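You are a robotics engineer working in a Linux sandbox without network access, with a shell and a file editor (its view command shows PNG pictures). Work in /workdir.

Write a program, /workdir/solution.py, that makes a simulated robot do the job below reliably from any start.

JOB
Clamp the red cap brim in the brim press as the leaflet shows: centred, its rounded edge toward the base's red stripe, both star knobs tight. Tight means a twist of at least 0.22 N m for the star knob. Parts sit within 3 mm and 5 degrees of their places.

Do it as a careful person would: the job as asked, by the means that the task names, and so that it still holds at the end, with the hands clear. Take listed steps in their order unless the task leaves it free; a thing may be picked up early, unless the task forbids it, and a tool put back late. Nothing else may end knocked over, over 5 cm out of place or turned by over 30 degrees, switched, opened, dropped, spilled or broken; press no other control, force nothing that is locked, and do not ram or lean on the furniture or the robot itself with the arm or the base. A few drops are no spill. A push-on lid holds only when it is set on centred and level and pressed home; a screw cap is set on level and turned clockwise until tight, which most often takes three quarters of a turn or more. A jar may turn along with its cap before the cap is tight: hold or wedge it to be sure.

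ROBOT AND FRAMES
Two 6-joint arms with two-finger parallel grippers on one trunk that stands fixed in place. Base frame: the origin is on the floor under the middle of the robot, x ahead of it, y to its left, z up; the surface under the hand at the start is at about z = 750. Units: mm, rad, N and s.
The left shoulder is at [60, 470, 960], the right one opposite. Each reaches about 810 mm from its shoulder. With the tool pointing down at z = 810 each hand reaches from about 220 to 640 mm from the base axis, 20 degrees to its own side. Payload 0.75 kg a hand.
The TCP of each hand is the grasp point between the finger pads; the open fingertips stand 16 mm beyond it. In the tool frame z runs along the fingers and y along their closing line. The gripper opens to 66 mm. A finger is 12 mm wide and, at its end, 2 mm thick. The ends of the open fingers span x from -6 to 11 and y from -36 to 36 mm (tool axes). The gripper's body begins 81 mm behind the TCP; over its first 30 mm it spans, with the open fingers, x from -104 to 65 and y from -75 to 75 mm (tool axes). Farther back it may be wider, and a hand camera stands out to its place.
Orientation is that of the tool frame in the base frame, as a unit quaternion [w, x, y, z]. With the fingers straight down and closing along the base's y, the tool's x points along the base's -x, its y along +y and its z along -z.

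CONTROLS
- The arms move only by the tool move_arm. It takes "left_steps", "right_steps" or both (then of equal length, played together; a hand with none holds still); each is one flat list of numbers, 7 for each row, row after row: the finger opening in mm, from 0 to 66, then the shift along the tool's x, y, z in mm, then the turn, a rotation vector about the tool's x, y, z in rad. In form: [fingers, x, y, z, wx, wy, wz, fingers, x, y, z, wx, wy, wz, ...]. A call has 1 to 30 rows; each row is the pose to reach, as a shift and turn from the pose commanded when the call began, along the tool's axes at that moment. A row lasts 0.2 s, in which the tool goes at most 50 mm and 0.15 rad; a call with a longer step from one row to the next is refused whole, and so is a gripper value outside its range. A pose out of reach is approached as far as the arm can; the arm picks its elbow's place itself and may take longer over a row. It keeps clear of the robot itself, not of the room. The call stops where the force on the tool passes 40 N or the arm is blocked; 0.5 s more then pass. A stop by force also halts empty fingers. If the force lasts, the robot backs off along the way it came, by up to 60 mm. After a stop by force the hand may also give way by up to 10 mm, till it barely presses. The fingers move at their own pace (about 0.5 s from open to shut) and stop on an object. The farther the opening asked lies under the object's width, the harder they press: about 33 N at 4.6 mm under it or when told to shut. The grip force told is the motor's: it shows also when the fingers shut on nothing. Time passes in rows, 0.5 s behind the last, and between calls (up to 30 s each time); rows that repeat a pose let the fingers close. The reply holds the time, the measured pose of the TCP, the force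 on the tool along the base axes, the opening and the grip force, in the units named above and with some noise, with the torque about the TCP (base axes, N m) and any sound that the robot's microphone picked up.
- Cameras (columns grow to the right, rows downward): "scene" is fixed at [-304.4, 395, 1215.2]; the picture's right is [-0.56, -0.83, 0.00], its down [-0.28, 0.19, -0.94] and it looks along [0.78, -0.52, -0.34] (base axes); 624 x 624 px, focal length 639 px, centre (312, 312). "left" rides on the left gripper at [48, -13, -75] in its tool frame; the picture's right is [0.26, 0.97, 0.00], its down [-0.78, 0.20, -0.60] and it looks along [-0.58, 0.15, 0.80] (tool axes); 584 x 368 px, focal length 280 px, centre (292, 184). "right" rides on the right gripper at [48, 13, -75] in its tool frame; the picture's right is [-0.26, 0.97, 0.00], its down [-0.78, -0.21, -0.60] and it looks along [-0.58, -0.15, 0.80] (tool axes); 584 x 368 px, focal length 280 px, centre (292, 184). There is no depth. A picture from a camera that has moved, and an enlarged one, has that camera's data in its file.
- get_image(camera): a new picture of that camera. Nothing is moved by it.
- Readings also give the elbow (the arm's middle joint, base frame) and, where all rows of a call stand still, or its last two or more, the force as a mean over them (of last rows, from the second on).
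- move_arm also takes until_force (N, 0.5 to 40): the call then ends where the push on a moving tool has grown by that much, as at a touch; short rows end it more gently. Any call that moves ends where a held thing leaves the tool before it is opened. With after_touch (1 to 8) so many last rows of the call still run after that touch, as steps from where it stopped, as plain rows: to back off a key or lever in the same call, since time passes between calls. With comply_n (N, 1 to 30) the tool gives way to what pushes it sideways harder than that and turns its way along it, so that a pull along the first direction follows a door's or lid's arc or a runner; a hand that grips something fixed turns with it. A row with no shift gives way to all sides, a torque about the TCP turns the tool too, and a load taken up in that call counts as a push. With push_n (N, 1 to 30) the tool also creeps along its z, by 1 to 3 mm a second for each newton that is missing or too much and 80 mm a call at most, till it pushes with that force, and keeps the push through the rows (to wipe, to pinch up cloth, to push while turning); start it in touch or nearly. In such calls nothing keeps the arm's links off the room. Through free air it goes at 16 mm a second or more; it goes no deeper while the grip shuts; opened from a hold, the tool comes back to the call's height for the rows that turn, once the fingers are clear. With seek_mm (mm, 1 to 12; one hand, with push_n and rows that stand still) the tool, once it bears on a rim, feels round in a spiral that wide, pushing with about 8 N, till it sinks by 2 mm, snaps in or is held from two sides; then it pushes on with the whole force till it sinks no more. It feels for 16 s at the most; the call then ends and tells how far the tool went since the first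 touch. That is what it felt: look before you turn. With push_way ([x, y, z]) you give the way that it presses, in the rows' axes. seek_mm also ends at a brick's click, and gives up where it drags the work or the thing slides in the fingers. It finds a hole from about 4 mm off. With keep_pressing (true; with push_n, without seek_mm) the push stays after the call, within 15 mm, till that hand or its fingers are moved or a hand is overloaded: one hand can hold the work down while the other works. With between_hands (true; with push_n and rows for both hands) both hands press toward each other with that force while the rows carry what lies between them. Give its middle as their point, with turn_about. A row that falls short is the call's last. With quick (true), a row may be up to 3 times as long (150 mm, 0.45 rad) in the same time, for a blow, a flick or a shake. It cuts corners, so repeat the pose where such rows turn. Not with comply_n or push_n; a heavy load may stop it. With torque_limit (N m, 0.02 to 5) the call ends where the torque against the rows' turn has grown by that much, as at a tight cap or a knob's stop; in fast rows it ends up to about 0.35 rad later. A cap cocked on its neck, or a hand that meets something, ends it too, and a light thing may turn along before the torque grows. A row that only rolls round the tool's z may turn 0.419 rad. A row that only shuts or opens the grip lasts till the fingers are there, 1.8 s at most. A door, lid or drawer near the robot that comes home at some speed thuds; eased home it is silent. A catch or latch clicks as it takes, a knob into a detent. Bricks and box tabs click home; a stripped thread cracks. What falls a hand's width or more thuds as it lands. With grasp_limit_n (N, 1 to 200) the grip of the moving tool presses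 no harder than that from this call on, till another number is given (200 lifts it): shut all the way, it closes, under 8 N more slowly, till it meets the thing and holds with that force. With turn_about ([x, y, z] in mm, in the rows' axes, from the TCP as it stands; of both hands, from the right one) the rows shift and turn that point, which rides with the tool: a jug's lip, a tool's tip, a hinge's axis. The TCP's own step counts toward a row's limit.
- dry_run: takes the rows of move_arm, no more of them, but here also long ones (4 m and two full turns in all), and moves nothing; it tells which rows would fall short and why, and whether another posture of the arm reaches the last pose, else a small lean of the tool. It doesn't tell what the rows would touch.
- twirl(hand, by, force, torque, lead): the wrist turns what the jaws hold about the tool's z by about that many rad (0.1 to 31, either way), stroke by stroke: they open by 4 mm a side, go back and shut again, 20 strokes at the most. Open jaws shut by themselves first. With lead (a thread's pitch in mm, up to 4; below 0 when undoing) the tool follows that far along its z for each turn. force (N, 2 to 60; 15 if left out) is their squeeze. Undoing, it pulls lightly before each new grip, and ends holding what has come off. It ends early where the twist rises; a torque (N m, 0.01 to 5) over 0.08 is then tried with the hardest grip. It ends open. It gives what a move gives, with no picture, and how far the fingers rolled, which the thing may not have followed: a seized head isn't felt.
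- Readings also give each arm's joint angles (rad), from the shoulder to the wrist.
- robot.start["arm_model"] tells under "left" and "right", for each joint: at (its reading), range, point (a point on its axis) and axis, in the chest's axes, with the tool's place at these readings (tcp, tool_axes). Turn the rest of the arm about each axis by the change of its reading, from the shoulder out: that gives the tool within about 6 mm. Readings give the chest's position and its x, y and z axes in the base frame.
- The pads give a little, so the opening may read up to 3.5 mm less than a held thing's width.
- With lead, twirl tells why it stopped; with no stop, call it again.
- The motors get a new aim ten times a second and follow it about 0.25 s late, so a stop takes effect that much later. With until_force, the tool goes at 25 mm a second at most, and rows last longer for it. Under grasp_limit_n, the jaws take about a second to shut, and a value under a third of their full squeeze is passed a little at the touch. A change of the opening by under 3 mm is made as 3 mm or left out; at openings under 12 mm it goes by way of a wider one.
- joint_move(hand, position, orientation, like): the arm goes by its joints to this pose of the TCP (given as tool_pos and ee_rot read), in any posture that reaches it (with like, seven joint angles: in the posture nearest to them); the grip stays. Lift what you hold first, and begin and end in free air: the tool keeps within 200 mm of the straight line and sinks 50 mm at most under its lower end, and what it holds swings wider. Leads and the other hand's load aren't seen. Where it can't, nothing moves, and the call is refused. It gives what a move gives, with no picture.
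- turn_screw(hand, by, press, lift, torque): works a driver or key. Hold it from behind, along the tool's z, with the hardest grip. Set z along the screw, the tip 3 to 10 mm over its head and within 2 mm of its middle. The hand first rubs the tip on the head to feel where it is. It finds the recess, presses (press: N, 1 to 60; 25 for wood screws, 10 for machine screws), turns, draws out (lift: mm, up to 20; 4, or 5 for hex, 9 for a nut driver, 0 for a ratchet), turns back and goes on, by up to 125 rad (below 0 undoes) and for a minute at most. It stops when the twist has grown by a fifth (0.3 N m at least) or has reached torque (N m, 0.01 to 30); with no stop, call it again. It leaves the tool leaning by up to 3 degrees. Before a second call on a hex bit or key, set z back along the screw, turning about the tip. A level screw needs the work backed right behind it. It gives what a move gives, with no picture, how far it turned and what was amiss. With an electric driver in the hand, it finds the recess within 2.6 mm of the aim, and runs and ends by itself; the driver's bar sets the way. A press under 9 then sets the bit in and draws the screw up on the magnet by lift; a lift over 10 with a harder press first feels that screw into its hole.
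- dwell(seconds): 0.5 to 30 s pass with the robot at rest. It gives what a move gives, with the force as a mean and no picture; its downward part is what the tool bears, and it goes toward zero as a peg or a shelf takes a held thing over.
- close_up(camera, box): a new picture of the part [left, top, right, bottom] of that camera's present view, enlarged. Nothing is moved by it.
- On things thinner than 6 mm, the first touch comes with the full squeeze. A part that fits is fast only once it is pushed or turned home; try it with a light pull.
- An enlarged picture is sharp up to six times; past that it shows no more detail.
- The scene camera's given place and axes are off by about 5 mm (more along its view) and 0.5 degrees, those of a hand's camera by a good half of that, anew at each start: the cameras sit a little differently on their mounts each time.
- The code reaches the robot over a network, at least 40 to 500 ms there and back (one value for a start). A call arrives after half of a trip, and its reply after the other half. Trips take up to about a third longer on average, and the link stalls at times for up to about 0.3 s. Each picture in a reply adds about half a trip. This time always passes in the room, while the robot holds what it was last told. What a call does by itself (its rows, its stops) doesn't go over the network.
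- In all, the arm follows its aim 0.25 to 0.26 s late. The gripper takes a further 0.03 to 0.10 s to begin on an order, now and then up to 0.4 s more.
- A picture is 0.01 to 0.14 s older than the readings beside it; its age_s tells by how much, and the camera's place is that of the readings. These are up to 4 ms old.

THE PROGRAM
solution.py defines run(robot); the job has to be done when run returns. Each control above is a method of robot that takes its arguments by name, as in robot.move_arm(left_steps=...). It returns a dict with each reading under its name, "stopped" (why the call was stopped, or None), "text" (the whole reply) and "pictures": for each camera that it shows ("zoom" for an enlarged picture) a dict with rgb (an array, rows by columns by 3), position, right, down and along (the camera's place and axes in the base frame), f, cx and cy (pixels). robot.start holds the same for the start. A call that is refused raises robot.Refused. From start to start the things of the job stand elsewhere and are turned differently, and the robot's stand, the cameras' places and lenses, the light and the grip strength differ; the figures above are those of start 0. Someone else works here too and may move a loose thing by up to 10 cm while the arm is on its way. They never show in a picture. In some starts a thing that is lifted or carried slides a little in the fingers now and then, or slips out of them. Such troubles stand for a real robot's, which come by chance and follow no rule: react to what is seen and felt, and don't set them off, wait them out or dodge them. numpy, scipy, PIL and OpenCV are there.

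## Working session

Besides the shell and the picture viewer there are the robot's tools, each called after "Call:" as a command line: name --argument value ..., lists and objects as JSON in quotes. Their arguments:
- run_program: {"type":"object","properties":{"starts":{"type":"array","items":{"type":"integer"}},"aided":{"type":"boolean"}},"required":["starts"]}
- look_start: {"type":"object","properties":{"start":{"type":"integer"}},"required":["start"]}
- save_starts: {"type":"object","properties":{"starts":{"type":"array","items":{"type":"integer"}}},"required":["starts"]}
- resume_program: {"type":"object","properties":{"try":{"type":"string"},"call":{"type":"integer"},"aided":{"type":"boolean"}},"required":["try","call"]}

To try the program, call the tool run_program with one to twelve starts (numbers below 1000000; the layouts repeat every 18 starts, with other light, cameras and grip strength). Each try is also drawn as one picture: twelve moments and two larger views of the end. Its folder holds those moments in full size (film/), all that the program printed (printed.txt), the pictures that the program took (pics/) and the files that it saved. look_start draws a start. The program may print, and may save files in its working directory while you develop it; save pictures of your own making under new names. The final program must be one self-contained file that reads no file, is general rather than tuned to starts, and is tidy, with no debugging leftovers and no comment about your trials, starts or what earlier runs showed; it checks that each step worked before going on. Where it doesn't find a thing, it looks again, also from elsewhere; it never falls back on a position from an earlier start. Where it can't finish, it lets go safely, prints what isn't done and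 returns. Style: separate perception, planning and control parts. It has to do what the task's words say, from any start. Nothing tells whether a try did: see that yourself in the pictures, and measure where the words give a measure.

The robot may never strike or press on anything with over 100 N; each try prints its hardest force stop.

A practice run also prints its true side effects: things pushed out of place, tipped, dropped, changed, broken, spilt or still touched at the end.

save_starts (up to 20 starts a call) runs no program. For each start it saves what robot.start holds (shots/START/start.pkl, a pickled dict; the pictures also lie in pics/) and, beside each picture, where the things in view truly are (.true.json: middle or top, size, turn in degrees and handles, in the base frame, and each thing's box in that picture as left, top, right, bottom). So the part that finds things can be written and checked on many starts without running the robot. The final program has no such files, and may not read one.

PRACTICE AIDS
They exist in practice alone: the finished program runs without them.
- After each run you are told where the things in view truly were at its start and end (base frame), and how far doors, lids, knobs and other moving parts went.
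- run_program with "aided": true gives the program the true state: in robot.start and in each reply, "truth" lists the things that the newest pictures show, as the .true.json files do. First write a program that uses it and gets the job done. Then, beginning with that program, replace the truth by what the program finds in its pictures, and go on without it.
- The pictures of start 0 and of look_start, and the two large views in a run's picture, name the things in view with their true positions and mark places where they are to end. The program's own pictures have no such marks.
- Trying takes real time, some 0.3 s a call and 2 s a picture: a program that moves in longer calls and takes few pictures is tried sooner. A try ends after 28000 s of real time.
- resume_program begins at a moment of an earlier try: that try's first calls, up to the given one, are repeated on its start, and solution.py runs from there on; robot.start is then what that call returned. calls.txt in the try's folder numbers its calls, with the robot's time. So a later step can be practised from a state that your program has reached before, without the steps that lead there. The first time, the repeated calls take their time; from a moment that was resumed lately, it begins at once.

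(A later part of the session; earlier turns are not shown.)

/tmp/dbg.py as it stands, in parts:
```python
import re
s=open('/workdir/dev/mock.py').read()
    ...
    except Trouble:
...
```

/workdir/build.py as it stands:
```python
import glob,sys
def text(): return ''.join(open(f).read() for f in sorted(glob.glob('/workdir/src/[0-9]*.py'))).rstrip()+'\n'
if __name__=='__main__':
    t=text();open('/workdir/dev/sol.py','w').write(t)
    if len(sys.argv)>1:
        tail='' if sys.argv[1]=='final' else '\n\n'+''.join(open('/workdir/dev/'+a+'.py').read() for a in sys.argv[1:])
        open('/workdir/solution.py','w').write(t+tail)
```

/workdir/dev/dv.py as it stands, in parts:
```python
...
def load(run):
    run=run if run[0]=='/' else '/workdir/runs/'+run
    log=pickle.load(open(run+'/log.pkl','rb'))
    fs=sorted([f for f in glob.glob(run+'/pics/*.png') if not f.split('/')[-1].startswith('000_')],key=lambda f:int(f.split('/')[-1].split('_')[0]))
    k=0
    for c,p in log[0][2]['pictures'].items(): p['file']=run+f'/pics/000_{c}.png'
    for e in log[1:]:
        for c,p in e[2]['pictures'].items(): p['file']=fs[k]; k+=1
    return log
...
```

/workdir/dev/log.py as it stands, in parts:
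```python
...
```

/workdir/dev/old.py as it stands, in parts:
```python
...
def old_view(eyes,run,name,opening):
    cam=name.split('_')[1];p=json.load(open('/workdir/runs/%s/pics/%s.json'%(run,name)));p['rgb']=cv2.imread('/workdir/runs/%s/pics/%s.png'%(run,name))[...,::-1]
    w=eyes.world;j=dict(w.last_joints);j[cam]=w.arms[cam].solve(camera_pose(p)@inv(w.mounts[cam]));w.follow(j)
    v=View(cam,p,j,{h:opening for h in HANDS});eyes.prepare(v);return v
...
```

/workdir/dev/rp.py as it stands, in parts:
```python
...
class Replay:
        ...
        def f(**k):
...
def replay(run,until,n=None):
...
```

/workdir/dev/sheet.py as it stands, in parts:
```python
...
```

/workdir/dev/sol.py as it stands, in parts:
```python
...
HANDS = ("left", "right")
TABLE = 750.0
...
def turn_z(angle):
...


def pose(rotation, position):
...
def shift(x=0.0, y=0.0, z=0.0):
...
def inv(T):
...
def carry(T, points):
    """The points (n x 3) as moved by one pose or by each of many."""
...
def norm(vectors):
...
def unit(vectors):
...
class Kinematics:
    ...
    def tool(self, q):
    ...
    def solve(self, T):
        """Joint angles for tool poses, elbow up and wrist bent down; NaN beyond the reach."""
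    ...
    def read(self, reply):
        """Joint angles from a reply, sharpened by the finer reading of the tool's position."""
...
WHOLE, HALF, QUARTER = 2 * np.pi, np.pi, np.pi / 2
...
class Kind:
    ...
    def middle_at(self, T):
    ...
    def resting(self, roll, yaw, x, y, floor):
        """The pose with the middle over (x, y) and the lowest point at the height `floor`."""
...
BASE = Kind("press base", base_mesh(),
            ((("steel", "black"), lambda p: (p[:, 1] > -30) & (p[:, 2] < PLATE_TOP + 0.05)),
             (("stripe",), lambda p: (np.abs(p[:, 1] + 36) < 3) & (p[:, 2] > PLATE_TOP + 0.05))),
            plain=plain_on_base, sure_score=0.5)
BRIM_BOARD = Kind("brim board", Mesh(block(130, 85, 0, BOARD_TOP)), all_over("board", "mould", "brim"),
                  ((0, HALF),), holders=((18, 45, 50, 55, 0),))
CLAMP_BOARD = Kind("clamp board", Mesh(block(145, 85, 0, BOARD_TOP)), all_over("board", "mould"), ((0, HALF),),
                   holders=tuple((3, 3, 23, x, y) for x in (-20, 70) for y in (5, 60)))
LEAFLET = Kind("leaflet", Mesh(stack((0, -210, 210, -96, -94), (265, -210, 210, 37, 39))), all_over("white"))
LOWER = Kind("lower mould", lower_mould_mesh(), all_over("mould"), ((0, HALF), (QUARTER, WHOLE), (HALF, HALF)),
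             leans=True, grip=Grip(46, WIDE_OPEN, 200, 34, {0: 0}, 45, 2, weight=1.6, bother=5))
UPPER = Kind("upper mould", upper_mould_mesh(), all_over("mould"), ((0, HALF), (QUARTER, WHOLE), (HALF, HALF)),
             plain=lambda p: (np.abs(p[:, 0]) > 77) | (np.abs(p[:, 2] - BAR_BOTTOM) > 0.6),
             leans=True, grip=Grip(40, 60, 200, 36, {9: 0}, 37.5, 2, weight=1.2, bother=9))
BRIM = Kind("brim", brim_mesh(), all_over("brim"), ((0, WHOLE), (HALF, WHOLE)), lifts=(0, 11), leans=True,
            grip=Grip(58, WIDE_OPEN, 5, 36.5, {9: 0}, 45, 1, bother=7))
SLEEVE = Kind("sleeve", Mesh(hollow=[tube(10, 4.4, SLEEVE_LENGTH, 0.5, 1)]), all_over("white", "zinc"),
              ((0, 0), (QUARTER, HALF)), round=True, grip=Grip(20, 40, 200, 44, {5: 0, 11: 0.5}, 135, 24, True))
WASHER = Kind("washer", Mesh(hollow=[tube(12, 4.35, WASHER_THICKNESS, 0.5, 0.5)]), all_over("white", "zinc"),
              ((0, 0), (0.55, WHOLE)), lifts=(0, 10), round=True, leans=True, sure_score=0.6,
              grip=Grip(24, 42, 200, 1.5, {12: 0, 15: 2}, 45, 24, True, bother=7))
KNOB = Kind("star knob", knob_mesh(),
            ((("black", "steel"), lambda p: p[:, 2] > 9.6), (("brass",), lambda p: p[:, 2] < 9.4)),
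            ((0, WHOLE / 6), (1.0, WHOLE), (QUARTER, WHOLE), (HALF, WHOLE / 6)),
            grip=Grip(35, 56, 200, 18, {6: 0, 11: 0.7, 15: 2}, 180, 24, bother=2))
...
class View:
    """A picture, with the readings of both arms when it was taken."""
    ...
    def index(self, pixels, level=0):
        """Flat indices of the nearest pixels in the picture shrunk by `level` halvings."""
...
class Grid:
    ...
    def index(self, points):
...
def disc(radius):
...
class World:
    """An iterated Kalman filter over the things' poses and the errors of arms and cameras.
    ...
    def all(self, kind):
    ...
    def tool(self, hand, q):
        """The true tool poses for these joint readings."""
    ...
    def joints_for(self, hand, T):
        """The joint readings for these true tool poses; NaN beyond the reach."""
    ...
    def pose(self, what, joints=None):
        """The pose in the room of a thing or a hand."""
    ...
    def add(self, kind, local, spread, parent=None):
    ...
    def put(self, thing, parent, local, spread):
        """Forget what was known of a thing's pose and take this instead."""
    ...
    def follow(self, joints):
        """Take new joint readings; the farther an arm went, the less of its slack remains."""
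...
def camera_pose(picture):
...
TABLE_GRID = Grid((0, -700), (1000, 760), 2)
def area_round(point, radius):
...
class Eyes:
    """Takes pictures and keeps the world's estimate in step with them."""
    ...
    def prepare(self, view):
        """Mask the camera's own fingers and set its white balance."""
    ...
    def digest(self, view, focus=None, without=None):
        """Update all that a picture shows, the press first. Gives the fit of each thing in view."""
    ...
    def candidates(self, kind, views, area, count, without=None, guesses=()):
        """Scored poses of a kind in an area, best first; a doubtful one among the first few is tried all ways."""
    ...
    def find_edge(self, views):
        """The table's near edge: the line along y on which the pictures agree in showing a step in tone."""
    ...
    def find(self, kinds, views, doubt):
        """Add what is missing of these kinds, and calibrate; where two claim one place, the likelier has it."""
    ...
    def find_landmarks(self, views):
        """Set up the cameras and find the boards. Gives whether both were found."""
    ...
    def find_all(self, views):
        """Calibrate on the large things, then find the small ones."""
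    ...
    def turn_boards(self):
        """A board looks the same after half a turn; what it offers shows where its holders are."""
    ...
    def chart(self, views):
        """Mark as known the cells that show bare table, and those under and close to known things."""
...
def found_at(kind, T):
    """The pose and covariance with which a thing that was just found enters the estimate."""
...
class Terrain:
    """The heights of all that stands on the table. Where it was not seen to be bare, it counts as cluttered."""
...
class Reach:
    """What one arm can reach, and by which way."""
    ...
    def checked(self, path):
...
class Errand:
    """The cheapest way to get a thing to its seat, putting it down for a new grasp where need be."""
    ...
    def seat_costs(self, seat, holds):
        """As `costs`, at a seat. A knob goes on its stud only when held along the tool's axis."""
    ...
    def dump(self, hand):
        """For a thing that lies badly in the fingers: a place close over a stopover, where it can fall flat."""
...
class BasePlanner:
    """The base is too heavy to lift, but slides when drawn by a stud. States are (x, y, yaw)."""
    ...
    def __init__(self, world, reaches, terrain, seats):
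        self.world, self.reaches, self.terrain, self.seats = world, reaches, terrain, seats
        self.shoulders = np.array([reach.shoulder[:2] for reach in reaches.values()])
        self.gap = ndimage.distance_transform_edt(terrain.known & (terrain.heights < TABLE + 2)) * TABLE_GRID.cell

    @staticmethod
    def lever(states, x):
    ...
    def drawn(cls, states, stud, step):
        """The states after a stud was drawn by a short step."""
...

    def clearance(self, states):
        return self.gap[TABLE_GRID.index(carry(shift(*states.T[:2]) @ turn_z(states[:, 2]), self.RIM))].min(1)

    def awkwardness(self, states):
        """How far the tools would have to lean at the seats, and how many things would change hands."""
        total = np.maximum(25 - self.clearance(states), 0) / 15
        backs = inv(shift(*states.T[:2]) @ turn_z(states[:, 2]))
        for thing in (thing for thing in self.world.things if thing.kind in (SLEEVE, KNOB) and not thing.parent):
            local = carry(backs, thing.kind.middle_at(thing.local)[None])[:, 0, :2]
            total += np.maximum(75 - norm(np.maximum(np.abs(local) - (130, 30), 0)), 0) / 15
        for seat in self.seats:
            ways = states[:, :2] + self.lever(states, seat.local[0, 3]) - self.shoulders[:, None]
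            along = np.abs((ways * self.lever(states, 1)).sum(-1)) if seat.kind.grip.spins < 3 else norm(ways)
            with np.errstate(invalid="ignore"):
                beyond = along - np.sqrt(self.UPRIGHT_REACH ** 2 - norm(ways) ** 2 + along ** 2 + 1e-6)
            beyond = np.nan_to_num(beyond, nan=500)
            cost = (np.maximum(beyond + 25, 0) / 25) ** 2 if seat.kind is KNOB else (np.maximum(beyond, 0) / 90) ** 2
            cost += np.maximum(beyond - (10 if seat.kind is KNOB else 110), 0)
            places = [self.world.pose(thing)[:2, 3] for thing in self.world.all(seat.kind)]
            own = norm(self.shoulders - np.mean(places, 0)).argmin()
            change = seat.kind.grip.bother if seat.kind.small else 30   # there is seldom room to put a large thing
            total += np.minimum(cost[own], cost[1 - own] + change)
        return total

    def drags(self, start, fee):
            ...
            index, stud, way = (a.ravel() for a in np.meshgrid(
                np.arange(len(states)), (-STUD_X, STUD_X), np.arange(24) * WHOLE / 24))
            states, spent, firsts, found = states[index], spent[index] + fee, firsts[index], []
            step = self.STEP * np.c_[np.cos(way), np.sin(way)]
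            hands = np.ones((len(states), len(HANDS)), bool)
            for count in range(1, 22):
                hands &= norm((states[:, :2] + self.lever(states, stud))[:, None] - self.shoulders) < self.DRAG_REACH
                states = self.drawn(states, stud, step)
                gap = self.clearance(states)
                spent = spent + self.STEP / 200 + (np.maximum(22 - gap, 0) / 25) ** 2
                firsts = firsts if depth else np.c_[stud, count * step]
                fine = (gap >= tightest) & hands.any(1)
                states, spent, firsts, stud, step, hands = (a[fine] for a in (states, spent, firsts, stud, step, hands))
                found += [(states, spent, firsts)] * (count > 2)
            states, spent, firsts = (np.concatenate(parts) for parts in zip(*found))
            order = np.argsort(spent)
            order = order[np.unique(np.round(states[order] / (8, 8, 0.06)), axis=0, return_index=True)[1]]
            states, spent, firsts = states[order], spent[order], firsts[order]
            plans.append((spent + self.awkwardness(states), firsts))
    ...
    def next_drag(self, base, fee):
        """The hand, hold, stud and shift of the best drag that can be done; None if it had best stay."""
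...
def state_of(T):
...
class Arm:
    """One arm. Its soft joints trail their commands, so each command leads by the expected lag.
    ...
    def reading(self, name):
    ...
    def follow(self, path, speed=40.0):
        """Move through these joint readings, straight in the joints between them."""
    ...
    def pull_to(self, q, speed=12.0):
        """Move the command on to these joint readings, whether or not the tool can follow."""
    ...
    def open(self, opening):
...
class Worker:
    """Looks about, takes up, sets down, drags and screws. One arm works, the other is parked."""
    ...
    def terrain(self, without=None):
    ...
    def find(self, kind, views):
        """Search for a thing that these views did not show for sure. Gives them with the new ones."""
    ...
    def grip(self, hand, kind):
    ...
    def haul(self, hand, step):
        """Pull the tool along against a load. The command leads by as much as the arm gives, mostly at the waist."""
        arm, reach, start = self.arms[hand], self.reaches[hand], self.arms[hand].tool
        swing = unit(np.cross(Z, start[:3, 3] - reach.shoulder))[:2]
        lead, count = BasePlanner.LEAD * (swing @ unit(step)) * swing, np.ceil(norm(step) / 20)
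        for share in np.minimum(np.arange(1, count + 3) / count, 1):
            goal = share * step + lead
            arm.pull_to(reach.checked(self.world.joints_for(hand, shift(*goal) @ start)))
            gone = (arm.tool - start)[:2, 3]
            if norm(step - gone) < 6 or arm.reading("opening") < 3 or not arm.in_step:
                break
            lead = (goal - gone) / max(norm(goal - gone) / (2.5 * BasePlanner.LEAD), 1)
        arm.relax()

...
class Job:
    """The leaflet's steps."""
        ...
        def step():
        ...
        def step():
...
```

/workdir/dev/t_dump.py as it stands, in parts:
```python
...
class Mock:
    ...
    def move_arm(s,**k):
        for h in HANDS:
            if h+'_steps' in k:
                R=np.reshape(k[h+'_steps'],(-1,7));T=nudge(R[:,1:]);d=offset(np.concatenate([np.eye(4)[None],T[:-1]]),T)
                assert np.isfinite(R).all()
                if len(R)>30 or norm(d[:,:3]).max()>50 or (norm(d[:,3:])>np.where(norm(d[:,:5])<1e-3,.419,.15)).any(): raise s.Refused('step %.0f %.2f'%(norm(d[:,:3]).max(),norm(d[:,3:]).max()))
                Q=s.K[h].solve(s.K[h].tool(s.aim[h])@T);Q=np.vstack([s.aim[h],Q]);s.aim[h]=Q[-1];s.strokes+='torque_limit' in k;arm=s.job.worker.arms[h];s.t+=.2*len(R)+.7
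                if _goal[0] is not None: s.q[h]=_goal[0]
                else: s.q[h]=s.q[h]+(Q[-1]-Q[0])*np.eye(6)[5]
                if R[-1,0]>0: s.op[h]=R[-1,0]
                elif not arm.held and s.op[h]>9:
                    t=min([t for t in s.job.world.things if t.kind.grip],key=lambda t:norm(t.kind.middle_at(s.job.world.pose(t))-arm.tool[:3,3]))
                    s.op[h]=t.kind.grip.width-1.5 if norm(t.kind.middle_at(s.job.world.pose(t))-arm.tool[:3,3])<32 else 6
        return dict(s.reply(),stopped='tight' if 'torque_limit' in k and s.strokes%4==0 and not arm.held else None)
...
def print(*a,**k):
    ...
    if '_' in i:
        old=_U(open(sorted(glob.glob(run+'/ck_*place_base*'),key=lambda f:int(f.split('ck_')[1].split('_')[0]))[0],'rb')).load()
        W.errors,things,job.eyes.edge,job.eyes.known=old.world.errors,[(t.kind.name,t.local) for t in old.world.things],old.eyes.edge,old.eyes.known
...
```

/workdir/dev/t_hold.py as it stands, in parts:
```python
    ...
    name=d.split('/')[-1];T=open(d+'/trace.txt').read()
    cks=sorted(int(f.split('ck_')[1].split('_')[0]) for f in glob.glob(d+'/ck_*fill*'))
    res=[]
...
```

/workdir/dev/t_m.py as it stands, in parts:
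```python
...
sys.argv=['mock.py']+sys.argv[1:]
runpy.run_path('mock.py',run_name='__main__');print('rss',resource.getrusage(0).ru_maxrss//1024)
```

```bash
cd /workdir; nproc; free -g | head -2; cat > dev/t_edge.py <<'E'
"""state of the survey just before find_edge, from a run's pictures -> /tmp/edge/RUN.pkl"""
from dv import *
KINDS={k.name:k for k in (BASE,BRIM_BOARD,CLAMP_BOARD,LEAFLET,LOWER,UPPER,BRIM,SLEEVE,WASHER,KNOB)}
class Halt(BaseException): pass
def start_of(run):
    d='/workdir/runs/'+run
    if os.path.exists(d+'/log.pkl'): s=load(run)[0][2]
    else: s=pickle.load(open('/workdir/shots/%s/start.pkl'%run.split('start')[1],'rb'))
    return s
def files_of(run):
    fs=sorted(glob.glob('/workdir/runs/%s/pics/*.png'%run),key=lambda f:int(f.split('/')[-1].split('_')[0]))
    return [f for f in fs if not f.split('/')[-1].startswith('000_')][:17]
def make_view(eyes,f,joints=None):
    cam=f.split('_')[-1][:-4];p=json.load(open(f[:-3]+'json'));p['rgb']=cv2.imread(f)[...,::-1].copy();w=eyes.world
    if joints is None:
        joints={h:w.joints_for(h,Worker.PARKS[h]) for h in HANDS}
        if cam in HANDS: joints[cam]=w.arms[cam].solve(camera_pose(p)@inv(w.mounts[cam]))
        w.follow(joints)
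    v=View(cam,p,joints,{h:65.9 for h in HANDS});v.file=f;eyes.prepare(v);return v
class P(pickle.Pickler):
    def persistent_id(s,o):
        if isinstance(o,Kind): return o.name if o.name in KINDS else 'finger'
class U(pickle.Unpickler):
    def persistent_load(s,i): return KINDS.get(i)
def restore(run):
    w,tables,vs=U(open('/tmp/edge/%s.pkl'%run,'rb')).load();eyes=Eyes(None,w);eyes.tables=tables
    return eyes,[make_view(eyes,f,j) for f,j in vs]
if __name__=='__main__':
    os.makedirs('/tmp/edge',exist_ok=True)
    def halt(s,v): raise Halt
    fe=Eyes.find_edge;Eyes.find_edge=halt
    for run in sys.argv[1:]:
        t0=time.time()
        try:
            eyes=Eyes(None,World(start_of(run)));fs=files_of(run)
            views=[make_view(eyes,f) for f in fs[:9]];ok=eyes.find_landmarks(views)
            views+=[make_view(eyes,f) for f in fs[9:]]
            try: eyes.find_all(views)
            except Halt: pass
            P(open('/tmp/edge/%s.pkl'%run,'wb')).dump((eyes.world,eyes.tables,[(v.file,v.joints) for v in views]))
            fe(eyes,views);print(run,'L%d'%(int(run.split('start')[1])%18),ok,len(eyes.world.things),'edge',eyes.edge,'%.0fs'%(time.time()-t0),flush=True)
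        except Exception as e: print(run,repr(e))
E
cd dev; export OMP_NUM_THREADS=1; (python t_edge.py 035_start284 035_start262 035_start273 035_start274 035_start275 & python t_edge.py 035_start276 035_start278 035_start279 035_start282 035_start283; wait)
```

```text
2
               total        used        free      shared  buff/cache   available
Mem:               3           0           3           0           0           3
035_start276 L6 True 6 edge 202.0 25s
035_start284 L14 True 6 edge 250.0 26s
035_start278 L8 True 7 edge 252.0 27s
035_start262 L10 True 7 edge 254.0 28s
035_start279 L9 True 7 edge 190.0 21s
035_start273 L3 True 7 edge 250.0 22s
035_start282 L12 True 7 edge 194.0 20s
035_start274 L4 True 7 edge 182.0 20s
035_start283 L13 True 7 edge 194.0 21s
035_start275 L5 True 7 edge 198.0 20s
```

```bash
cd /workdir; python dev/sheet.py 035_start284 55 142 1 0,0,584,368 0.47 | wc -l; cd dev; DBG= OMP_NUM_THREADS=1 python mock.py 14 | grep -v "twist rose" | cut -c1-300; cat dbg.py | head -30; grep -h "press base" /dev/null; ls ../runs | awk -F'start' '{print $0, $2%18}' | awk '$2==14'
```

```text
21
14 Dl Dr lowL0 briL0 sleR0 sleR30 uppR7 wasR0 wasR29 knoR0 T0.3 knoR25* knoR22* knoL0 T0.2 | 154 calls 86 pics 342s cpu 19s
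_nd=BasePlanner.next_drag
def nd(s,base,fee):
    r=_nd(s,base,fee);st=state_of(base.local)
    _print('state',st[:2].round(),np.degrees(st[2]).round(),'awk',s.awkwardness(st[None]).round(1),'clear',s.clearance(st[None]),'fee',round(fee,1),'->',r and (r[0],r[2],r[3].round()),flush=True)
    im=cv2.applyColorMap(((s.terrain.heights-750)*2.2).clip(0,255).astype('uint8'),cv2.COLORMAP_JET)
    i,j=TABLE_GRID.index(carry(base.local,BASE.cloud));im[i,j]=255
    IMS.append(im[::-1,::-1][100:420,100:520])
    M=np.zeros((640,1260,3),'uint8')
    for k,x in enumerate(IMS[:6]): M[k//3*320:k//3*320+320,k%3*420:k%3*420+420]=x
    cv2.imwrite('/workdir/v/a.png',M)
    return r
IMS=[]
BasePlanner.next_drag=nd
007_start14 14
010_start32 14
024_start68 14
028_start122 14
031_start230 14
035_start284 14
```

View /workdir/v/a.png

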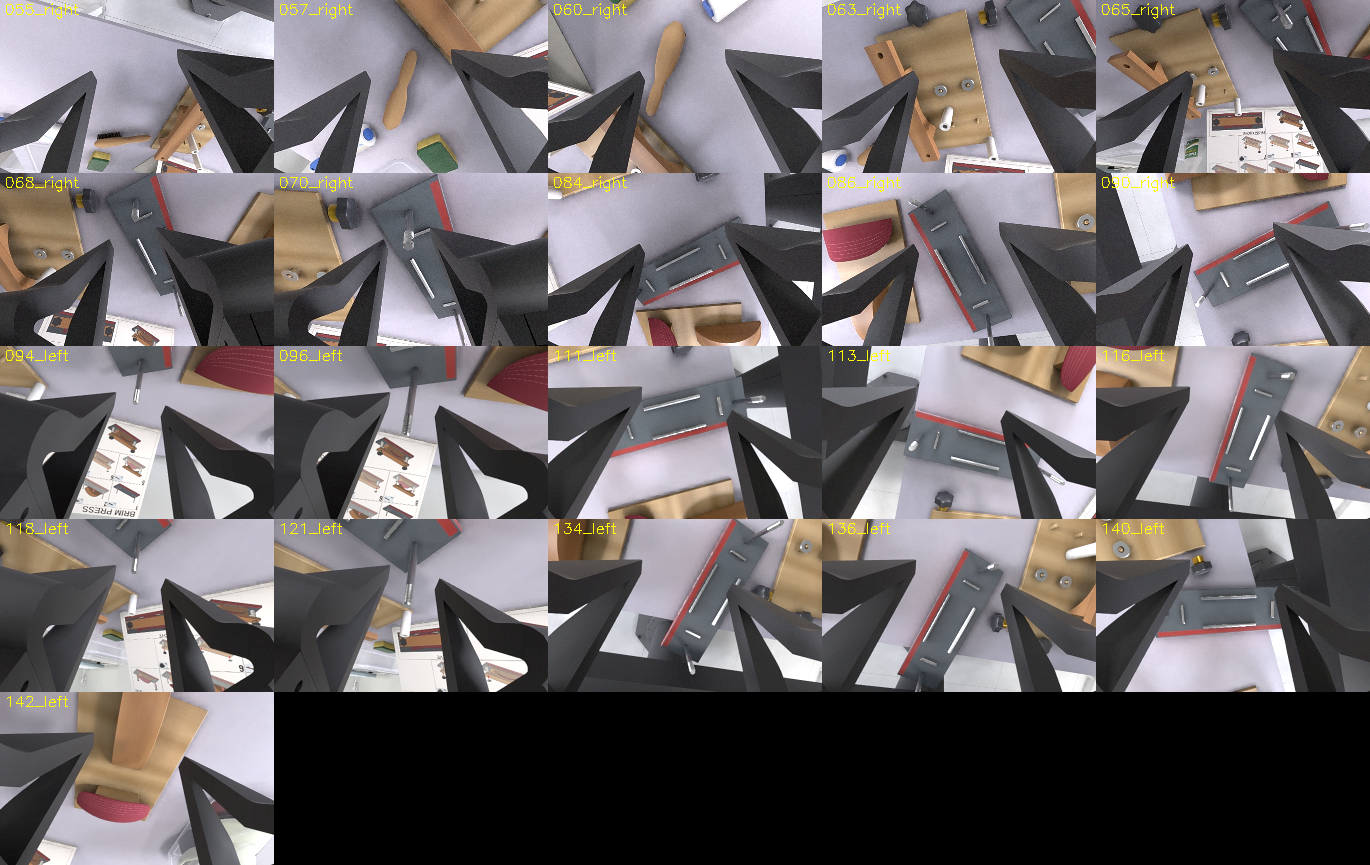

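```bash
cd /workdir/dev; cat > t_e2.py <<'E'
from t_edge import *
run='035_start284';eyes,views=restore(run);w=eyes.world
eyes.find_edge(views);eyes.find((KNOB,SLEEVE,WASHER),views,2);eyes.find((BASE,BRIM,LOWER,UPPER),views,3);eyes.find((KNOB,SLEEVE,WASHER),views,2);eyes.turn_boards();eyes.chart(views)
print([(t.kind.name,t.kind.middle_at(t.local).round()) for t in w.things],eyes.edge)
base=w.all(BASE)[0];states=[state_of(base.local)]
for names in (('084_right','086_right','090_right'),('111_left','113_left','116_left'),('134_left','136_left','140_left')):
    vs=[make_view(eyes,'/workdir/runs/%s/pics/%s.png'%(run,n)) for n in names]
    (s,T),*_=eyes.candidates(BASE,vs,area_round(base.local[:3,3],150),1,base,[])
    w.put(base,None,*found_at(BASE,T));[eyes.digest(v) for v in vs];eyes.chart(vs);states.append(state_of(base.local))
    print(round(s,2),states[-1],'min x',carry(base.local,BASE.cloud)[:,0].min())
P(open('/tmp/edge/s284.pkl','wb')).dump((w,eyes.known,eyes.edge,states))
E
OMP_NUM_THREADS=1 python t_e2.py
```

```text
[('brim board', array([446., 233., 754.])), ('clamp board', array([ 464., -230.,  754.])), ('brim', array([506., 227., 788.])), ('press base', array([429.,  16., 796.])), ('lower mould', array([353., 237., 783.])), ('leaflet', array([765., -93., 883.])), ('sleeve', array([ 499., -226.,  785.])), ('washer', array([ 444., -170.,  770.])), ('sleeve', array([ 597., -152.,  785.])), ('washer', array([ 444., -225.,  769.])), ('star knob', array([ 307., -222.,  763.])), ('upper mould', array([ 464., -291.,  780.]))] 250.0
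0.73 [414.4   41.64  -2.88] min x 273.16939440111173
0.62 [381.86  -1.92   3.09] min x 244.87699330332862
0.8 [312.95 -21.34   2.86] min x 171.63585787499966
```

```bash
cd /workdir/dev; cat > t_e3.py <<'E'
from t_edge import *
w,known,edge,states=U(open('/tmp/edge/s284.pkl','rb')).load();base=w.all(BASE)[0]
w.add(KNOB,*found_at(KNOB,KNOB.resting(QUARTER,0,339,-116,TABLE)))
class R: start=start_of('035_start284')
seats=Job(R).seats;reaches={h:Reach(w,h) for h in HANDS}
for k,st in enumerate(states):
    print('from',k);
    for n in range(k,8):
        base.local=shift(*st[:2],TABLE)@turn_z(st[2]);p=BasePlanner(w,reaches,Terrain(w,known,edge,base),seats)
        d=p.next_drag(base,1.5*1.4**n);print('  ',st[:2].round(),round(np.degrees(st[2])),'clear',p.clearance(st[None]).round(),'awk',p.awkwardness(st[None]).round(1),'minx %.0f'%carry(base.local,BASE.cloud)[:,0].min(),'->',d and (d[0],d[2],d[3].round()))
        if not d: break
        s=st[None]
        for _ in range(20): s=p.drawn(s,d[2],d[3][None]/20)
        st=s[0]
E
OMP_NUM_THREADS=1 python t_e3.py; cd ..; python - <<'E'
import sys
sys.path.insert(0,'/workdir/dev'); from ed import *
sub('50',"""        self.gap = ndimage.distance_transform_edt(terrain.known & (terrain.heights < TABLE + 2)) * TABLE_GRID.cell
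""","""        bare = terrain.known & (terrain.heights < TABLE + 2)
        self.gap = (ndimage.distance_transform_edt(bare) - ndimage.distance_transform_edt(~bare)) * TABLE_GRID.cell
""")
sub('50',"""    def clearance(self, states):
""","""    def clearance(self, states):
        \"\"\"How far the base keeps from other things and the table's edge; below 0 it juts over them.\"\"\"
""")
sub('50',"""        total = np.maximum(25 - self.clearance(states), 0) / 15
""","""        gap = self.clearance(states)
        total = np.maximum(25 - gap, 0) / 15 + np.maximum(-6 - gap, 0) / 2
""")
E
python build.py; cd dev; echo NEW; OMP_NUM_THREADS=1 python t_e3.py
```

```text
from 0
   [429.  16.] -152 clear [18.] awk [132.3] minx 291 -> ('right', np.float64(112.0), array([-36.,   0.]))
   [397.   9.] -156 clear [8.] awk [116.7] minx 257 -> ('left', np.float64(-112.0), array([48.,  0.]))
   [442.  17.] -160 clear [34.] awk [163.2] minx 300 -> ('right', np.float64(112.0), array([-31.,  18.]))
   [414.  22.] -167 clear [26.] awk [84.] minx 273 -> ('right', np.float64(112.0), array([ 24., -42.]))
   [430.   3.] -155 clear [13.] awk [152.8] minx 290 -> ('right', np.float64(-112.0), array([-62.,  36.]))
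   [386.  12.] -138 clear [8.] awk [17.] minx 257 -> None
from 1
   [414.  42.] -165 clear [20.] awk [63.8] minx 273 -> ('left', np.float64(-112.0), array([-19., -70.]))
   [392.   5.] -182 clear [8.] awk [89.1] minx 256 -> ('right', np.float64(-112.0), array([ 24., -42.]))
   [418. -17.] -192 clear [30.] awk [72.7] minx 278 -> ('left', np.float64(112.0), array([30., 52.]))
   [438.   7.] -207 clear [50.] awk [111.3] minx 299 -> ('right', np.float64(-112.0), array([-73., -42.]))
   [389.  -4.] -227 clear [14.] awk [3.5] minx 266 -> None
from 2
   [382.  -2.] 177 clear [0.] awk [71.5] minx 245 -> ('left', np.float64(-112.0), array([-52., -30.]))
   [332. -14.] 168 clear [0.] awk [3.9] minx 191 -> None
from 3
   [313. -21.] 164 clear [0.] awk [3.2] minx 172 -> None
NEW
from 0
   [429.  16.] -152 clear [18.] awk [132.3] minx 291 -> ('right', np.float64(112.0), array([-36.,   0.]))
   [397.   9.] -156 clear [8.] awk [116.7] minx 257 -> ('left', np.float64(-112.0), array([48.,  0.]))
   [442.  17.] -160 clear [34.] awk [163.2] minx 300 -> ('right', np.float64(112.0), array([-31.,  18.]))
   [414.  22.] -167 clear [26.] awk [84.] minx 273 -> ('right', np.float64(112.0), array([ 24., -42.]))
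   [430.   3.] -155 clear [13.] awk [152.8] minx 290 -> ('right', np.float64(-112.0), array([-62.,  36.]))
   [386.  12.] -138 clear [8.] awk [17.] minx 257 -> None
from 1
   [414.  42.] -165 clear [20.] awk [63.8] minx 273 -> ('left', np.float64(-112.0), array([-19., -70.]))
   [392.   5.] -182 clear [8.] awk [89.1] minx 256 -> ('right', np.float64(-112.0), array([ 24., -42.]))
   [418. -17.] -192 clear [30.] awk [72.7] minx 278 -> ('left', np.float64(112.0), array([30., 52.]))
   [438.   7.] -207 clear [50.] awk [111.3] minx 299 -> ('right', np.float64(-112.0), array([-73., -42.]))
   [389.  -4.] -227 clear [14.] awk [3.5] minx 266 -> None
from 2
   [382.  -2.] 177 clear [-6.] awk [71.9] minx 245 -> ('left', np.float64(112.0), array([25., 25.]))
   [406.   9.] 170 clear [18.] awk [89.1] minx 265 -> ('right', np.float64(-112.0), array([ 36., -62.]))
   [449. -29.] 157 clear [26.] awk [72.2] minx 308 -> ('right', np.float64(-112.0), array([-70., -19.]))
   [392. -26.] 144 clear [8.] awk [3.2] minx 258 -> None
from 3
   [313. -21.] 164 clear [-78.] awk [44.4] minx 172 -> None
```

```bash
cd /workdir/dev; grep -h -A14 "DRAG" ../runs/03[01]*/trace.txt | grep -c DRAG; cat > t_e4.py <<'E'
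"""predicted vs seen base state after each logged drag"""
from rp import *
out=[]
for run in sys.argv[1:]:
    rec=[]
    def drag(s,base,hand,local,stud,step,f=Worker.drag):
        a=state_of(s.world.pose(base));p=a[None]
        for _ in range(20): p=BasePlanner.drawn(p,stud,step[None]/20)
        f(s,base,hand,local,stud,step);b=state_of(s.world.pose(base));d=b-p[0];d[2]=(d[2]+np.pi)%WHOLE-np.pi
        u=unit(step);ds=(b[:2]+BasePlanner.lever(b[None],stud)[0])-(p[0,:2]+BasePlanner.lever(p,stud)[0])
        print(run,'step %.0f'%norm(step),'stud err along %.0f across %.0f'%(ds@u,np.cross(u,ds)),'yaw err %.1f'%np.degrees(d[2]),flush=True)
    old=Worker.drag;Worker.drag=drag
    try:
        d='/workdir/runs/'+run;n=min(int(f.split('ck_')[1].split('_')[0]) for f in glob.glob(d+'/ck_*place_base*'));m=min(int(f.split('ck_')[1].split('_')[0]) for f in glob.glob(d+'/ck_*fill*'))
        replay(run,m+1,n)
    except Exception as e: print(run,repr(e))
    Worker.drag=old
E
cp sol.py /tmp/sol_new.py; cp ../final_v2.py sol.py; export OMP_NUM_THREADS=1; (timeout 550 python t_e4.py 031_start218 031_start219 031_start220 031_start221 031_start222 033_start226 033_start242 2>&1 & timeout 550 python t_e4.py 031_start224 031_start225 031_start228 031_start229 031_start230 033_start244 033_start260 2>&1; wait) | grep -v Warn | cut -c1-150; cp /tmp/sol_new.py sol.py
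```

```text
37
  print(run,'step %.0f'%norm(step),'stud err along %.0f across %.0f'%(ds@u,np.cross(u,ds)),'yaw err %.1f'%np.degrees(d[2]),flush=True)
031_start218 step 96 stud err along 22 across 1 yaw err 4.1
  print(run,'step %.0f'%norm(step),'stud err along %.0f across %.0f'%(ds@u,np.cross(u,ds)),'yaw err %.1f'%np.degrees(d[2]),flush=True)
031_start224 step 96 stud err along 5 across -7 yaw err -1.6
031_start224 step 108 stud err along -0 across 0 yaw err 1.8
031_start218 step 60 stud err along 16 across 8 yaw err -2.1
031_start218 step 72 stud err along 0 across -2 yaw err -0.7
031_start224 step 120 stud err along 0 across -0 yaw err 0.8
031_start218 step 48 stud err along 5 across -2 yaw err 0.8
031_start225 step 192 stud err along 3 across -1 yaw err -1.8
031_start219 step 48 stud err along 12 across 4 yaw err 2.4
031_start228 step 96 stud err along -2 across 2 yaw err -0.9
031_start219 step 36 stud err along 3 across -4 yaw err -0.2
031_start228 step 72 stud err along 5 across -6 yaw err 0.5
031_start219 step 36 stud err along 5 across -11 yaw err 1.5
031_start229 step 60 stud err along 20 across 4 yaw err -2.4
031_start220 step 180 stud err along -88 across 7 yaw err 21.5
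031_start220 step 60 stud err along -2 across -3 yaw err -0.5
031_start230 step 72 stud err along -1 across 0 yaw err 1.1
031_start230 step 36 stud err along 5 across 0 yaw err -1.1
031_start220 step 84 stud err along 2 across -2 yaw err 1.2
031_start230 step 96 stud err along 14 across 13 yaw err 1.7
031_start221 step 108 stud err along -4 across -5 yaw err 1.7
031_start230 step 48 stud err along -2 across 3 yaw err 0.3
031_start221 step 72 stud err along 1 across -10 yaw err 0.1
031_start230 step 60 stud err along 22 across 11 yaw err 4.7
031_start221 step 60 stud err along 1 across 1 yaw err 1.1
031_start222 step 60 stud err along 2 across 6 yaw err 0.5
033_start244 step 108 stud err along -3 across 2 yaw err -1.6
033_start244 step 48 stud err along 1 across -5 yaw err -0.4
033_start226 step 108 stud err along -4 across 5 yaw err -1.4
033_start244 step 120 stud err along 13 across -10 yaw err 1.5
033_start226 step 36 stud err along -1 across -1 yaw err -0.5
033_start244 step 36 stud err along 6 across 3 yaw err -0.2
033_start226 step 120 stud err along 7 across -11 yaw err -0.1
033_start226 step 36 stud err along 10 across 10 yaw err -1.2
033_start260 step 96 stud err along 8 across -10 yaw err -2.2
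033_start242 step 96 stud err along 5 across -8 yaw err -1.7
033_start260 step 108 stud err along 13 across 4 yaw err -2.0
033_start242 step 108 stud err along 2 across 2 yaw err 1.2
033_start260 step 84 stud err along -0 across 1 yaw err -0.9
033_start242 step 120 stud err along -1 across -0 yaw err 1.0
```

```bash
cd /workdir/dev; cat > t_mc.py <<'E'
"""base planner under drag noise: python t_mc.py trials sources.."""
from t_edge import *
import sol
class U2(pickle.Unpickler):
    def persistent_load(s,i): return None if i in('robot','view') else getattr(sol,i[4:]) if i[:4]=='cls:' else KINDS.get(i)
def source(i):
    if i=='s284':
        w,known,edge,states=U(open('/tmp/edge/s284.pkl','rb')).load();w.all(BASE)[0].local=shift(*states[0][:2],TABLE)@turn_z(states[0][2])
        w.add(KNOB,*found_at(KNOB,KNOB.resting(QUARTER,0,339,-116,TABLE)));return w,known,edge
    run=glob.glob('/workdir/runs/'+i)[0]
    old=U2(open(sorted(glob.glob(run+'/ck_*place_base*'),key=lambda f:int(f.split('ck_')[1].split('_')[0]))[0],'rb')).load()
    return old.world,old.eyes.known,old.eyes.edge
class R: start=start_of('035_start284')
seats=Job(R).seats
if __name__=='__main__':
  for i in sys.argv[2:]:
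    w,known,edge=source(i);base=w.all(BASE)[0];s0=state_of(base.local);reaches={h:Reach(w,h) for h in HANDS};out=[];t0=time.time();first=None
    for trial in range(int(sys.argv[1])):
        rng=np.random.default_rng(trial);st=s0;low=99;k=known.copy()
        for n in range(12):
            base.local=shift(*st[:2],TABLE)@turn_z(st[2]);cov=np.zeros(k.shape,'uint8');cov[TABLE_GRID.index(carry(base.local,BASE.cloud))]=1;k|=cv2.dilate(cov,disc(7))>0;k[:TABLE_GRID.index(np.array([edge,0]))[0]]=False
            p=BasePlanner(w,reaches,Terrain(w,k,edge,base),seats);low=min(low,p.clearance(st[None])[0])
            d=first if n==0 and trial else p.next_drag(base,1.5*1.4**n)
            if n==0: first=d
            if os.environ.get('V'): print('  ',st[:2].round(),round(np.degrees(st[2])),'clear',p.clearance(st[None]).round(),'awk',p.awkwardness(st[None]).round(1),'->',d and (d[0],d[2],d[3].round()))
            if not d: break
            u=unit(d[3]);step=d[3]+u*(rng.exponential(7.5)-2.5)+np.array([-u[1],u[0]])*rng.normal(0,6);s=st[None]
            for _ in range(20): s=p.drawn(s,d[2],step[None]/20)
            st=s[0]+(0,0,rng.normal(0,.025))
        out.append('%d:%.0f/%.0f/%.0f'%(n,p.awkwardness(st[None])[0],p.clearance(st[None])[0],low))
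        if n==0: break
    print(i,'L%d'%(int(i.replace('s284','start284').split('start')[1])%18),*out,'%.0fs'%(time.time()-t0),flush=True)
E
ls -d ../runs/0{28,29,30,31,33}_* | while read d; do ls $d/ck_*place_base* >/dev/null 2>&1 && echo $(basename $d) $(( ${d##*start} % 18 )); done | sort -k2n | tr '\n' ';'
```

```text
030_start200 2;031_start218 2;028_start111 3;031_start219 3;031_start220 4;028_start113 5;031_start221 5;028_start114 6;031_start222 6;028_start115 7;030_start205 7;031_start224 8;033_start242 8;033_start260 8;028_start117 9;031_start225 9;030_start208 10;033_start226 10;033_start244 10;030_start209 11;031_start228 12;031_start229 13;028_start122 14;031_start230 14;028_start123 15;
```

```bash
cd /workdir/dev; export OMP_NUM_THREADS=1; (timeout 560 python t_mc.py 6 s284 031_start230 028_start122 031_start218 031_start219 031_start220 031_start221 031_start222 > o1.txt 2>&1 & timeout 560 python t_mc.py 6 033_start260 033_start244 033_start226 031_start225 030_start205 030_start209 031_start228 031_start229 028_start123 > o2.txt 2>&1; wait); cat o1.txt o2.txt | cut -c1-200
```

```text
s284 L14 6:19/4/4 5:26/8/4 8:32/12/9 6:4/8/4 3:16/4/-18 6:10/2/-4 14s
031_start230 L14 7:32/8/-24 4:25/8/8 8:17/8/6 5:17/6/6 5:3/10/6 3:17/2/2 14s
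028_start122 L14 3:4/8/8 5:16/8/8 5:4/8/4 5:16/8/8 3:3/14/-2 7:4/10/8 16s
031_start218 L2 2:9/10/10 2:9/-10/-10 2:11/8/8 4:7/10/10 4:7/6/6 2:8/4/4 13s
031_start219 L3 2:18/7/7 4:17/11/11 2:17/-2/-2 3:18/12/12 3:17/-2/-2 3:18/12/12 9s
031_start220 L4 3:7/14/14 3:6/-4/-4 3:6/13/13 3:7/16/16 2:6/15/-2 3:6/8/8 13s
031_start221 L5 3:2/12/12 2:5/6/6 3:3/4/4 2:6/18/18 3:3/26/16 3:3/16/16 8s
031_start222 L6 1:1/20/20 1:1/24/22 1:1/16/16 1:1/14/14 1:1/22/22 1:1/16/16 3s
033_start260 L8 3:3/18/12 4:3/12/-16 3:4/18/6 3:3/18/11 4:3/18/-12 3:4/30/2 12s
033_start244 L10 3:13/24/22 3:14/20/-18 3:13/28/15 4:15/14/10 3:13/24/6 5:13/28/10 11s
033_start226 L10 3:13/22/20 3:14/18/-18 3:13/28/16 5:14/28/8 3:13/26/4 5:13/29/8 11s
031_start225 L9 1:1/24/16 1:1/26/16 1:1/28/16 1:2/20/16 1:2/6/6 1:1/14/14 3s
030_start205 L7 3:7/8/8 2:9/14/14 3:7/12/12 4:8/12/10 3:6/14/13 3:7/8/8 9s
030_start209 L11 1:15/12/12 1:15/14/14 1:15/12/12 1:15/2/2 1:16/-2/-2 1:15/-2/-2 4s
031_start228 L12 2:6/12/12 3:9/12/12 3:8/18/18 2:10/16/16 2:7/6/6 2:6/14/14 9s
031_start229 L13 1:3/8/8 1:3/12/12 1:3/10/10 1:4/-2/-2 1:4/-6/-6 1:4/-4/-4 3s
028_start123 L15 2:5/15/14 2:6/-4/-4 2:7/2/2 4:5/8/8 2:7/4/4 2:7/6/6 6s
```

```bash
cd /workdir/dev; cat > t_e5.py <<'E'
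from rp import *
np.set_printoptions(precision=0)
for run in sys.argv[1:]:
    G=[];S={}
    def pull(s,q,*a,f=Arm.pull_to):
        f(s,q,*a)
        if S: d=(s.tool-S['t'])[:2,3];c=(s.world.tool(s.hand,q)-S['t'])[:2,3];u=S['u'];v=np.array([-u[1],u[0]]);G.append('%.0f,%.0f>%.0f,%.0f'%(c@u,c@v,d@u,d@v))
    def drag(s,base,hand,local,stud,step,f=Worker.drag):
        a=state_of(s.world.pose(base));p=a[None];G.clear()
        for _ in range(20): p=BasePlanner.drawn(p,stud,step[None]/20)
        f(s,base,hand,local,stud,step);b=state_of(s.world.pose(base))
        u=unit(step);ds=(b[:2]+BasePlanner.lever(b[None],stud)[0])-(p[0,:2]+BasePlanner.lever(p,stud)[0])
        print(run[-3:],'%.0f'%norm(step),'err %.0f %.0f |'%(ds@u,u[0]*ds[1]-u[1]*ds[0]),*G,flush=True)
    def haul(s,hand,step,f=Worker.haul):
        S.update(t=s.arms[hand].tool,u=unit(step));f(s,hand,step);S.clear()
    old=Worker.drag,Worker.haul,Arm.pull_to;Worker.drag,Worker.haul,Arm.pull_to=drag,haul,pull
    try:
        d='/workdir/runs/'+run;n=min(int(f.split('ck_')[1].split('_')[0]) for f in glob.glob(d+'/ck_*place_base*'));m=min(int(f.split('ck_')[1].split('_')[0]) for f in glob.glob(d+'/ck_*fill*'))
        replay(run,m+1,n)
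    except Exception as e: print(run,repr(e))
    Worker.drag,Worker.haul,Arm.pull_to=old
E
cp ../final_v2.py sol.py; export OMP_NUM_THREADS=1; (timeout 550 python t_e5.py 031_start218 031_start219 031_start221 033_start226 >o1.txt 2>&1 & timeout 550 python t_e5.py 031_start229 031_start230 033_start244 033_start260 >o2.txt 2>&1; wait); cat o1.txt o2.txt | cut -c1-170; cd ..; python build.py
```

```text
218 96 err 22 1 | 43,-6>0,-0 81,-6>19,1 120,-7>46,2 139,-8>73,3 158,-10>104,0 150,-10>118,-1 127,-9>118,-1 118,-1>118,-1
218 60 err 16 8 | 40,10>1,-2 79,12>20,-8 119,19>53,0 120,17>74,6 106,11>76,5 76,5>76,5
218 72 err 0 -2 | 24,-11>7,-1 53,-10>40,-3 67,-7>55,-3 83,-4>73,-1 73,-1>73,-1
218 48 err 5 -2 | 33,-12>3,2 62,-13>22,9 88,-22>48,3 48,3>53,-0
219 48 err 12 4 | 41,2>0,0 72,2>21,3 99,-1>54,2 93,-3>60,2 81,-5>60,2 60,2>60,2
219 36 err 3 -4 | 26,-12>12,-0 50,-11>39,-1 39,-1>40,-1
219 36 err 5 -11 | 18,-3>14,-5 40,2>37,-9 39,11>40,-9 35,20>42,-9 42,-9>41,-9
221 108 err -4 -5 | 37,11>9,1 64,10>47,3 71,8>54,2 89,5>71,0 108,5>87,-3 129,8>104,-6 132,15>104,-6 136,21>104,-6 104,-6>104,-6
221 72 err 1 -10 | 31,-12>8,2 59,-15>29,9 83,-24>56,2 100,-26>72,-1 72,-1>76,-4
221 60 err 1 1 | 25,10>15,1 50,9>41,1 68,8>61,-2 61,-2>61,-2
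226 108 err -4 5 | 40,-8>23,-4 53,-4>36,-4 71,0>50,-1 93,1>78,3 105,-2>86,4 127,-6>105,3 105,3>106,3
226 36 err -1 -1 | 30,-12>10,1 57,-13>35,4 35,4>35,4
226 120 err 7 -11 | 33,-13>11,1 62,-14>37,5 85,-19>52,6 113,-25>69,8 145,-33>92,6 170,-37>119,-2 119,-2>129,-6
226 36 err 10 10 | 26,12>6,-7 56,18>24,-16 68,34>32,-9 71,43>43,4 43,4>46,9
229 60 err 20 4 | 44,4>1,1 84,4>11,-1 122,4>61,3 61,3>80,2
230 72 err -1 0 | 38,10>8,0 65,10>45,1 74,9>54,0 92,9>71,-1 71,-1>71,-2
230 36 err 5 0 | 23,-10>9,4 51,-14>34,10 53,-24>43,3 46,-28>41,1 41,1>41,1
230 96 err 14 13 | 29,12>9,-4 58,16>29,-11 87,27>51,-11 112,39>78,-0 130,39>103,10 123,29>109,13 110,16>109,12 109,12>109,12
230 48 err -2 3 | 40,-5>0,0 72,-5>13,7 107,-12>35,7 108,-16>47,5 47,5>46,4
230 60 err 22 11 | 43,7>6,-2 77,9>24,-8 113,18>79,4 94,13>85,7 69,6>84,8 84,8>83,8
244 108 err -3 2 | 40,-8>27,-5 49,-3>32,-4 71,1>58,-0 86,1>71,2 105,-0>87,5 126,-5>105,3 105,3>105,3
244 48 err 1 -5 | 22,-11>8,-1 46,-9>35,-3 59,-7>49,-3 49,-3>49,-3
244 120 err 13 -10 | 33,-13>10,2 63,-14>36,6 87,-20>51,8 115,-27>67,8 148,-35>93,5 170,-37>124,-5 166,-32>133,-9 152,-24>134,-8 134,-8>134,-8
244 36 err 6 3 | 26,12>6,-6 56,18>25,-15 67,33>36,-8 67,41>42,2 42,2>42,3
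260 96 err 8 -10 | 28,-12>6,3 61,-15>29,11 89,-26>54,4 112,-30>79,-4 130,-26>102,-7 124,-19>105,-8 115,-11>105,-7 105,-7>105,-8
260 108 err 13 4 | 37,11>7,-0 65,11>32,-3 88,14>45,-3 114,17>63,-4 141,21>80,-3 166,23>105,-0 105,-0>122,2
260 84 err -0 1 | 31,12>5,-2 59,15>27,-7 83,21>52,-1 97,22>69,1 112,21>84,1 84,1>84,0
```

```bash
cd /workdir; python - <<'E'
import sys
sys.path.insert(0,'/workdir/dev'); from ed import *
sub('65',"""        lead, count = BasePlanner.LEAD * (swing @ unit(step)) * swing, np.ceil(norm(step) / 20)
        for share in np.minimum(np.arange(1, count + 3) / count, 1):
            goal = share * step + lead
            arm.pull_to(reach.checked(self.world.joints_for(hand, shift(*goal) @ start)))
            gone = (arm.tool - start)[:2, 3]
            if norm(step - gone) < 6 or arm.reading("opening") < 3 or not arm.in_step:
                break
""","""        lead, gone, count = BasePlanner.LEAD * (swing @ unit(step)) * swing, np.zeros(2), np.ceil(norm(step) / 20)
        for share in np.minimum(np.arange(1, count + 4) / count, 1):
            goal = gone + lead + (share * step - gone) * (1 if share < 1 else 0.6)   # the base creeps on at the end
            arm.pull_to(reach.checked(self.world.joints_for(hand, shift(*goal) @ start)))
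            gone = (arm.tool - start)[:2, 3]
            if (step - gone) @ unit(step) < 6 or arm.reading("opening") < 3 or not arm.in_step:
                break
""")
s=open('/workdir/dev/t_mc.py').read()
s=s.replace("        if n==0: break\n","""        if os.environ.get('F'):
            f=[]
            for seat in seats:
                seat.parent=base;t=w.all(seat.kind)[0];e=Errand(w,reaches,Terrain(w,k,edge,t),t,seat);h,fee=seat.kind.grip.holds
                c=(e.seat_costs(seat,h).min(1)+fee).min(1);f.append(seat.kind.name[:2]+'%.0f/%.0f'%tuple(np.minimum(c,99)))
            print('   ',out[-1],st[:2].round(),round(np.degrees(st[2])),*f)
        if n==0: break
""").replace("rng.exponential(7.5)-2.5","rng.exponential(5)-3.5")
open('/workdir/dev/t_mc.py','w').write(s)
E
python build.py; cd dev; export OMP_NUM_THREADS=1; F=1 python t_mc.py 8 s284 031_start230 | cut -c1-200
```

```text
    5:4/10/10 [379.  -1.] -236 lo0/0 br0/0 sl0/0 sl1/0 up0/0 wa0/0 wa1/0 st0/99 st99/0
    5:32/8/6 [395.  23.] -151 lo0/0 br0/0 sl0/0 sl0/2 up0/0 wa0/0 wa0/1 st0/0 st2/99
    6:17/4/4 [388.  23.] -146 lo0/0 br0/0 sl0/0 sl0/1 up0/0 wa0/0 wa0/1 st0/0 st0/99
    3:17/8/8 [386.  16.] -138 lo0/0 br0/0 sl0/0 sl0/2 up0/0 wa0/0 wa0/1 st2/0 st0/99
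    4:17/-2/-8 [393.  31.] -144 lo0/0 br0/0 sl0/0 sl0/2 up0/0 wa0/0 wa0/1 st0/0 st0/99
    7:17/10/2 [387.  13.] -139 lo0/0 br0/0 sl0/0 sl0/1 up0/0 wa0/0 wa0/1 st2/0 st0/99
    2:22/3/3 [401.  30.] -146 lo0/0 br0/0 sl0/0 sl0/2 up0/0 wa0/0 wa0/1 st0/0 st0/99
    5:22/8/8 [396.  26.] -147 lo0/0 br0/0 sl0/0 sl0/2 up0/0 wa0/0 wa0/1 st0/0 st0/99
s284 L14 5:4/10/10 5:32/8/6 6:17/4/4 3:17/8/8 4:17/-2/-8 7:17/10/2 2:22/3/3 5:22/8/8 30s
    5:11/-6/-6 [365. -11.] -124 lo0/0 br0/0 sl0/0 sl0/1 up0/0 wa0/0 wa0/1 st99/0 st0/99
    6:17/8/8 [388.  17.] -142 lo0/0 br0/0 sl0/0 sl0/1 up0/0 wa0/0 wa0/1 st0/0 st0/99
    4:27/4/4 [389.  17.] -148 lo0/0 br0/0 sl0/0 sl0/2 up0/0 wa0/0 wa0/1 st0/0 st1/99
    5:25/10/10 [396.  25.] -148 lo0/0 br0/0 sl0/0 sl0/1 up0/0 wa0/0 wa0/1 st0/0 st1/99
    5:33/6/6 [393.  24.] -152 lo0/0 br0/0 sl0/0 sl0/2 up0/0 wa0/0 wa0/1 st0/0 st99/99
    10:41/10/6 [405.  37.] -156 lo0/0 br0/0 sl0/0 sl0/2 up0/0 wa0/0 wa0/1 st0/0 st99/99
    9:30/10/8 [395.  21.] -149 lo0/0 br0/0 sl0/0 sl0/2 up0/0 wa0/0 wa0/1 st0/0 st1/99
    8:20/4/4 [398.  25.] -144 lo0/0 br0/0 sl0/0 sl0/2 up0/0 wa0/0 wa0/1 st0/0 st0/99
031_start230 L14 5:11/-6/-6 6:17/8/8 4:27/4/4 5:25/10/10 5:33/6/6 10:41/10/6 9:30/10/8 8:20/4/4 29s
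```

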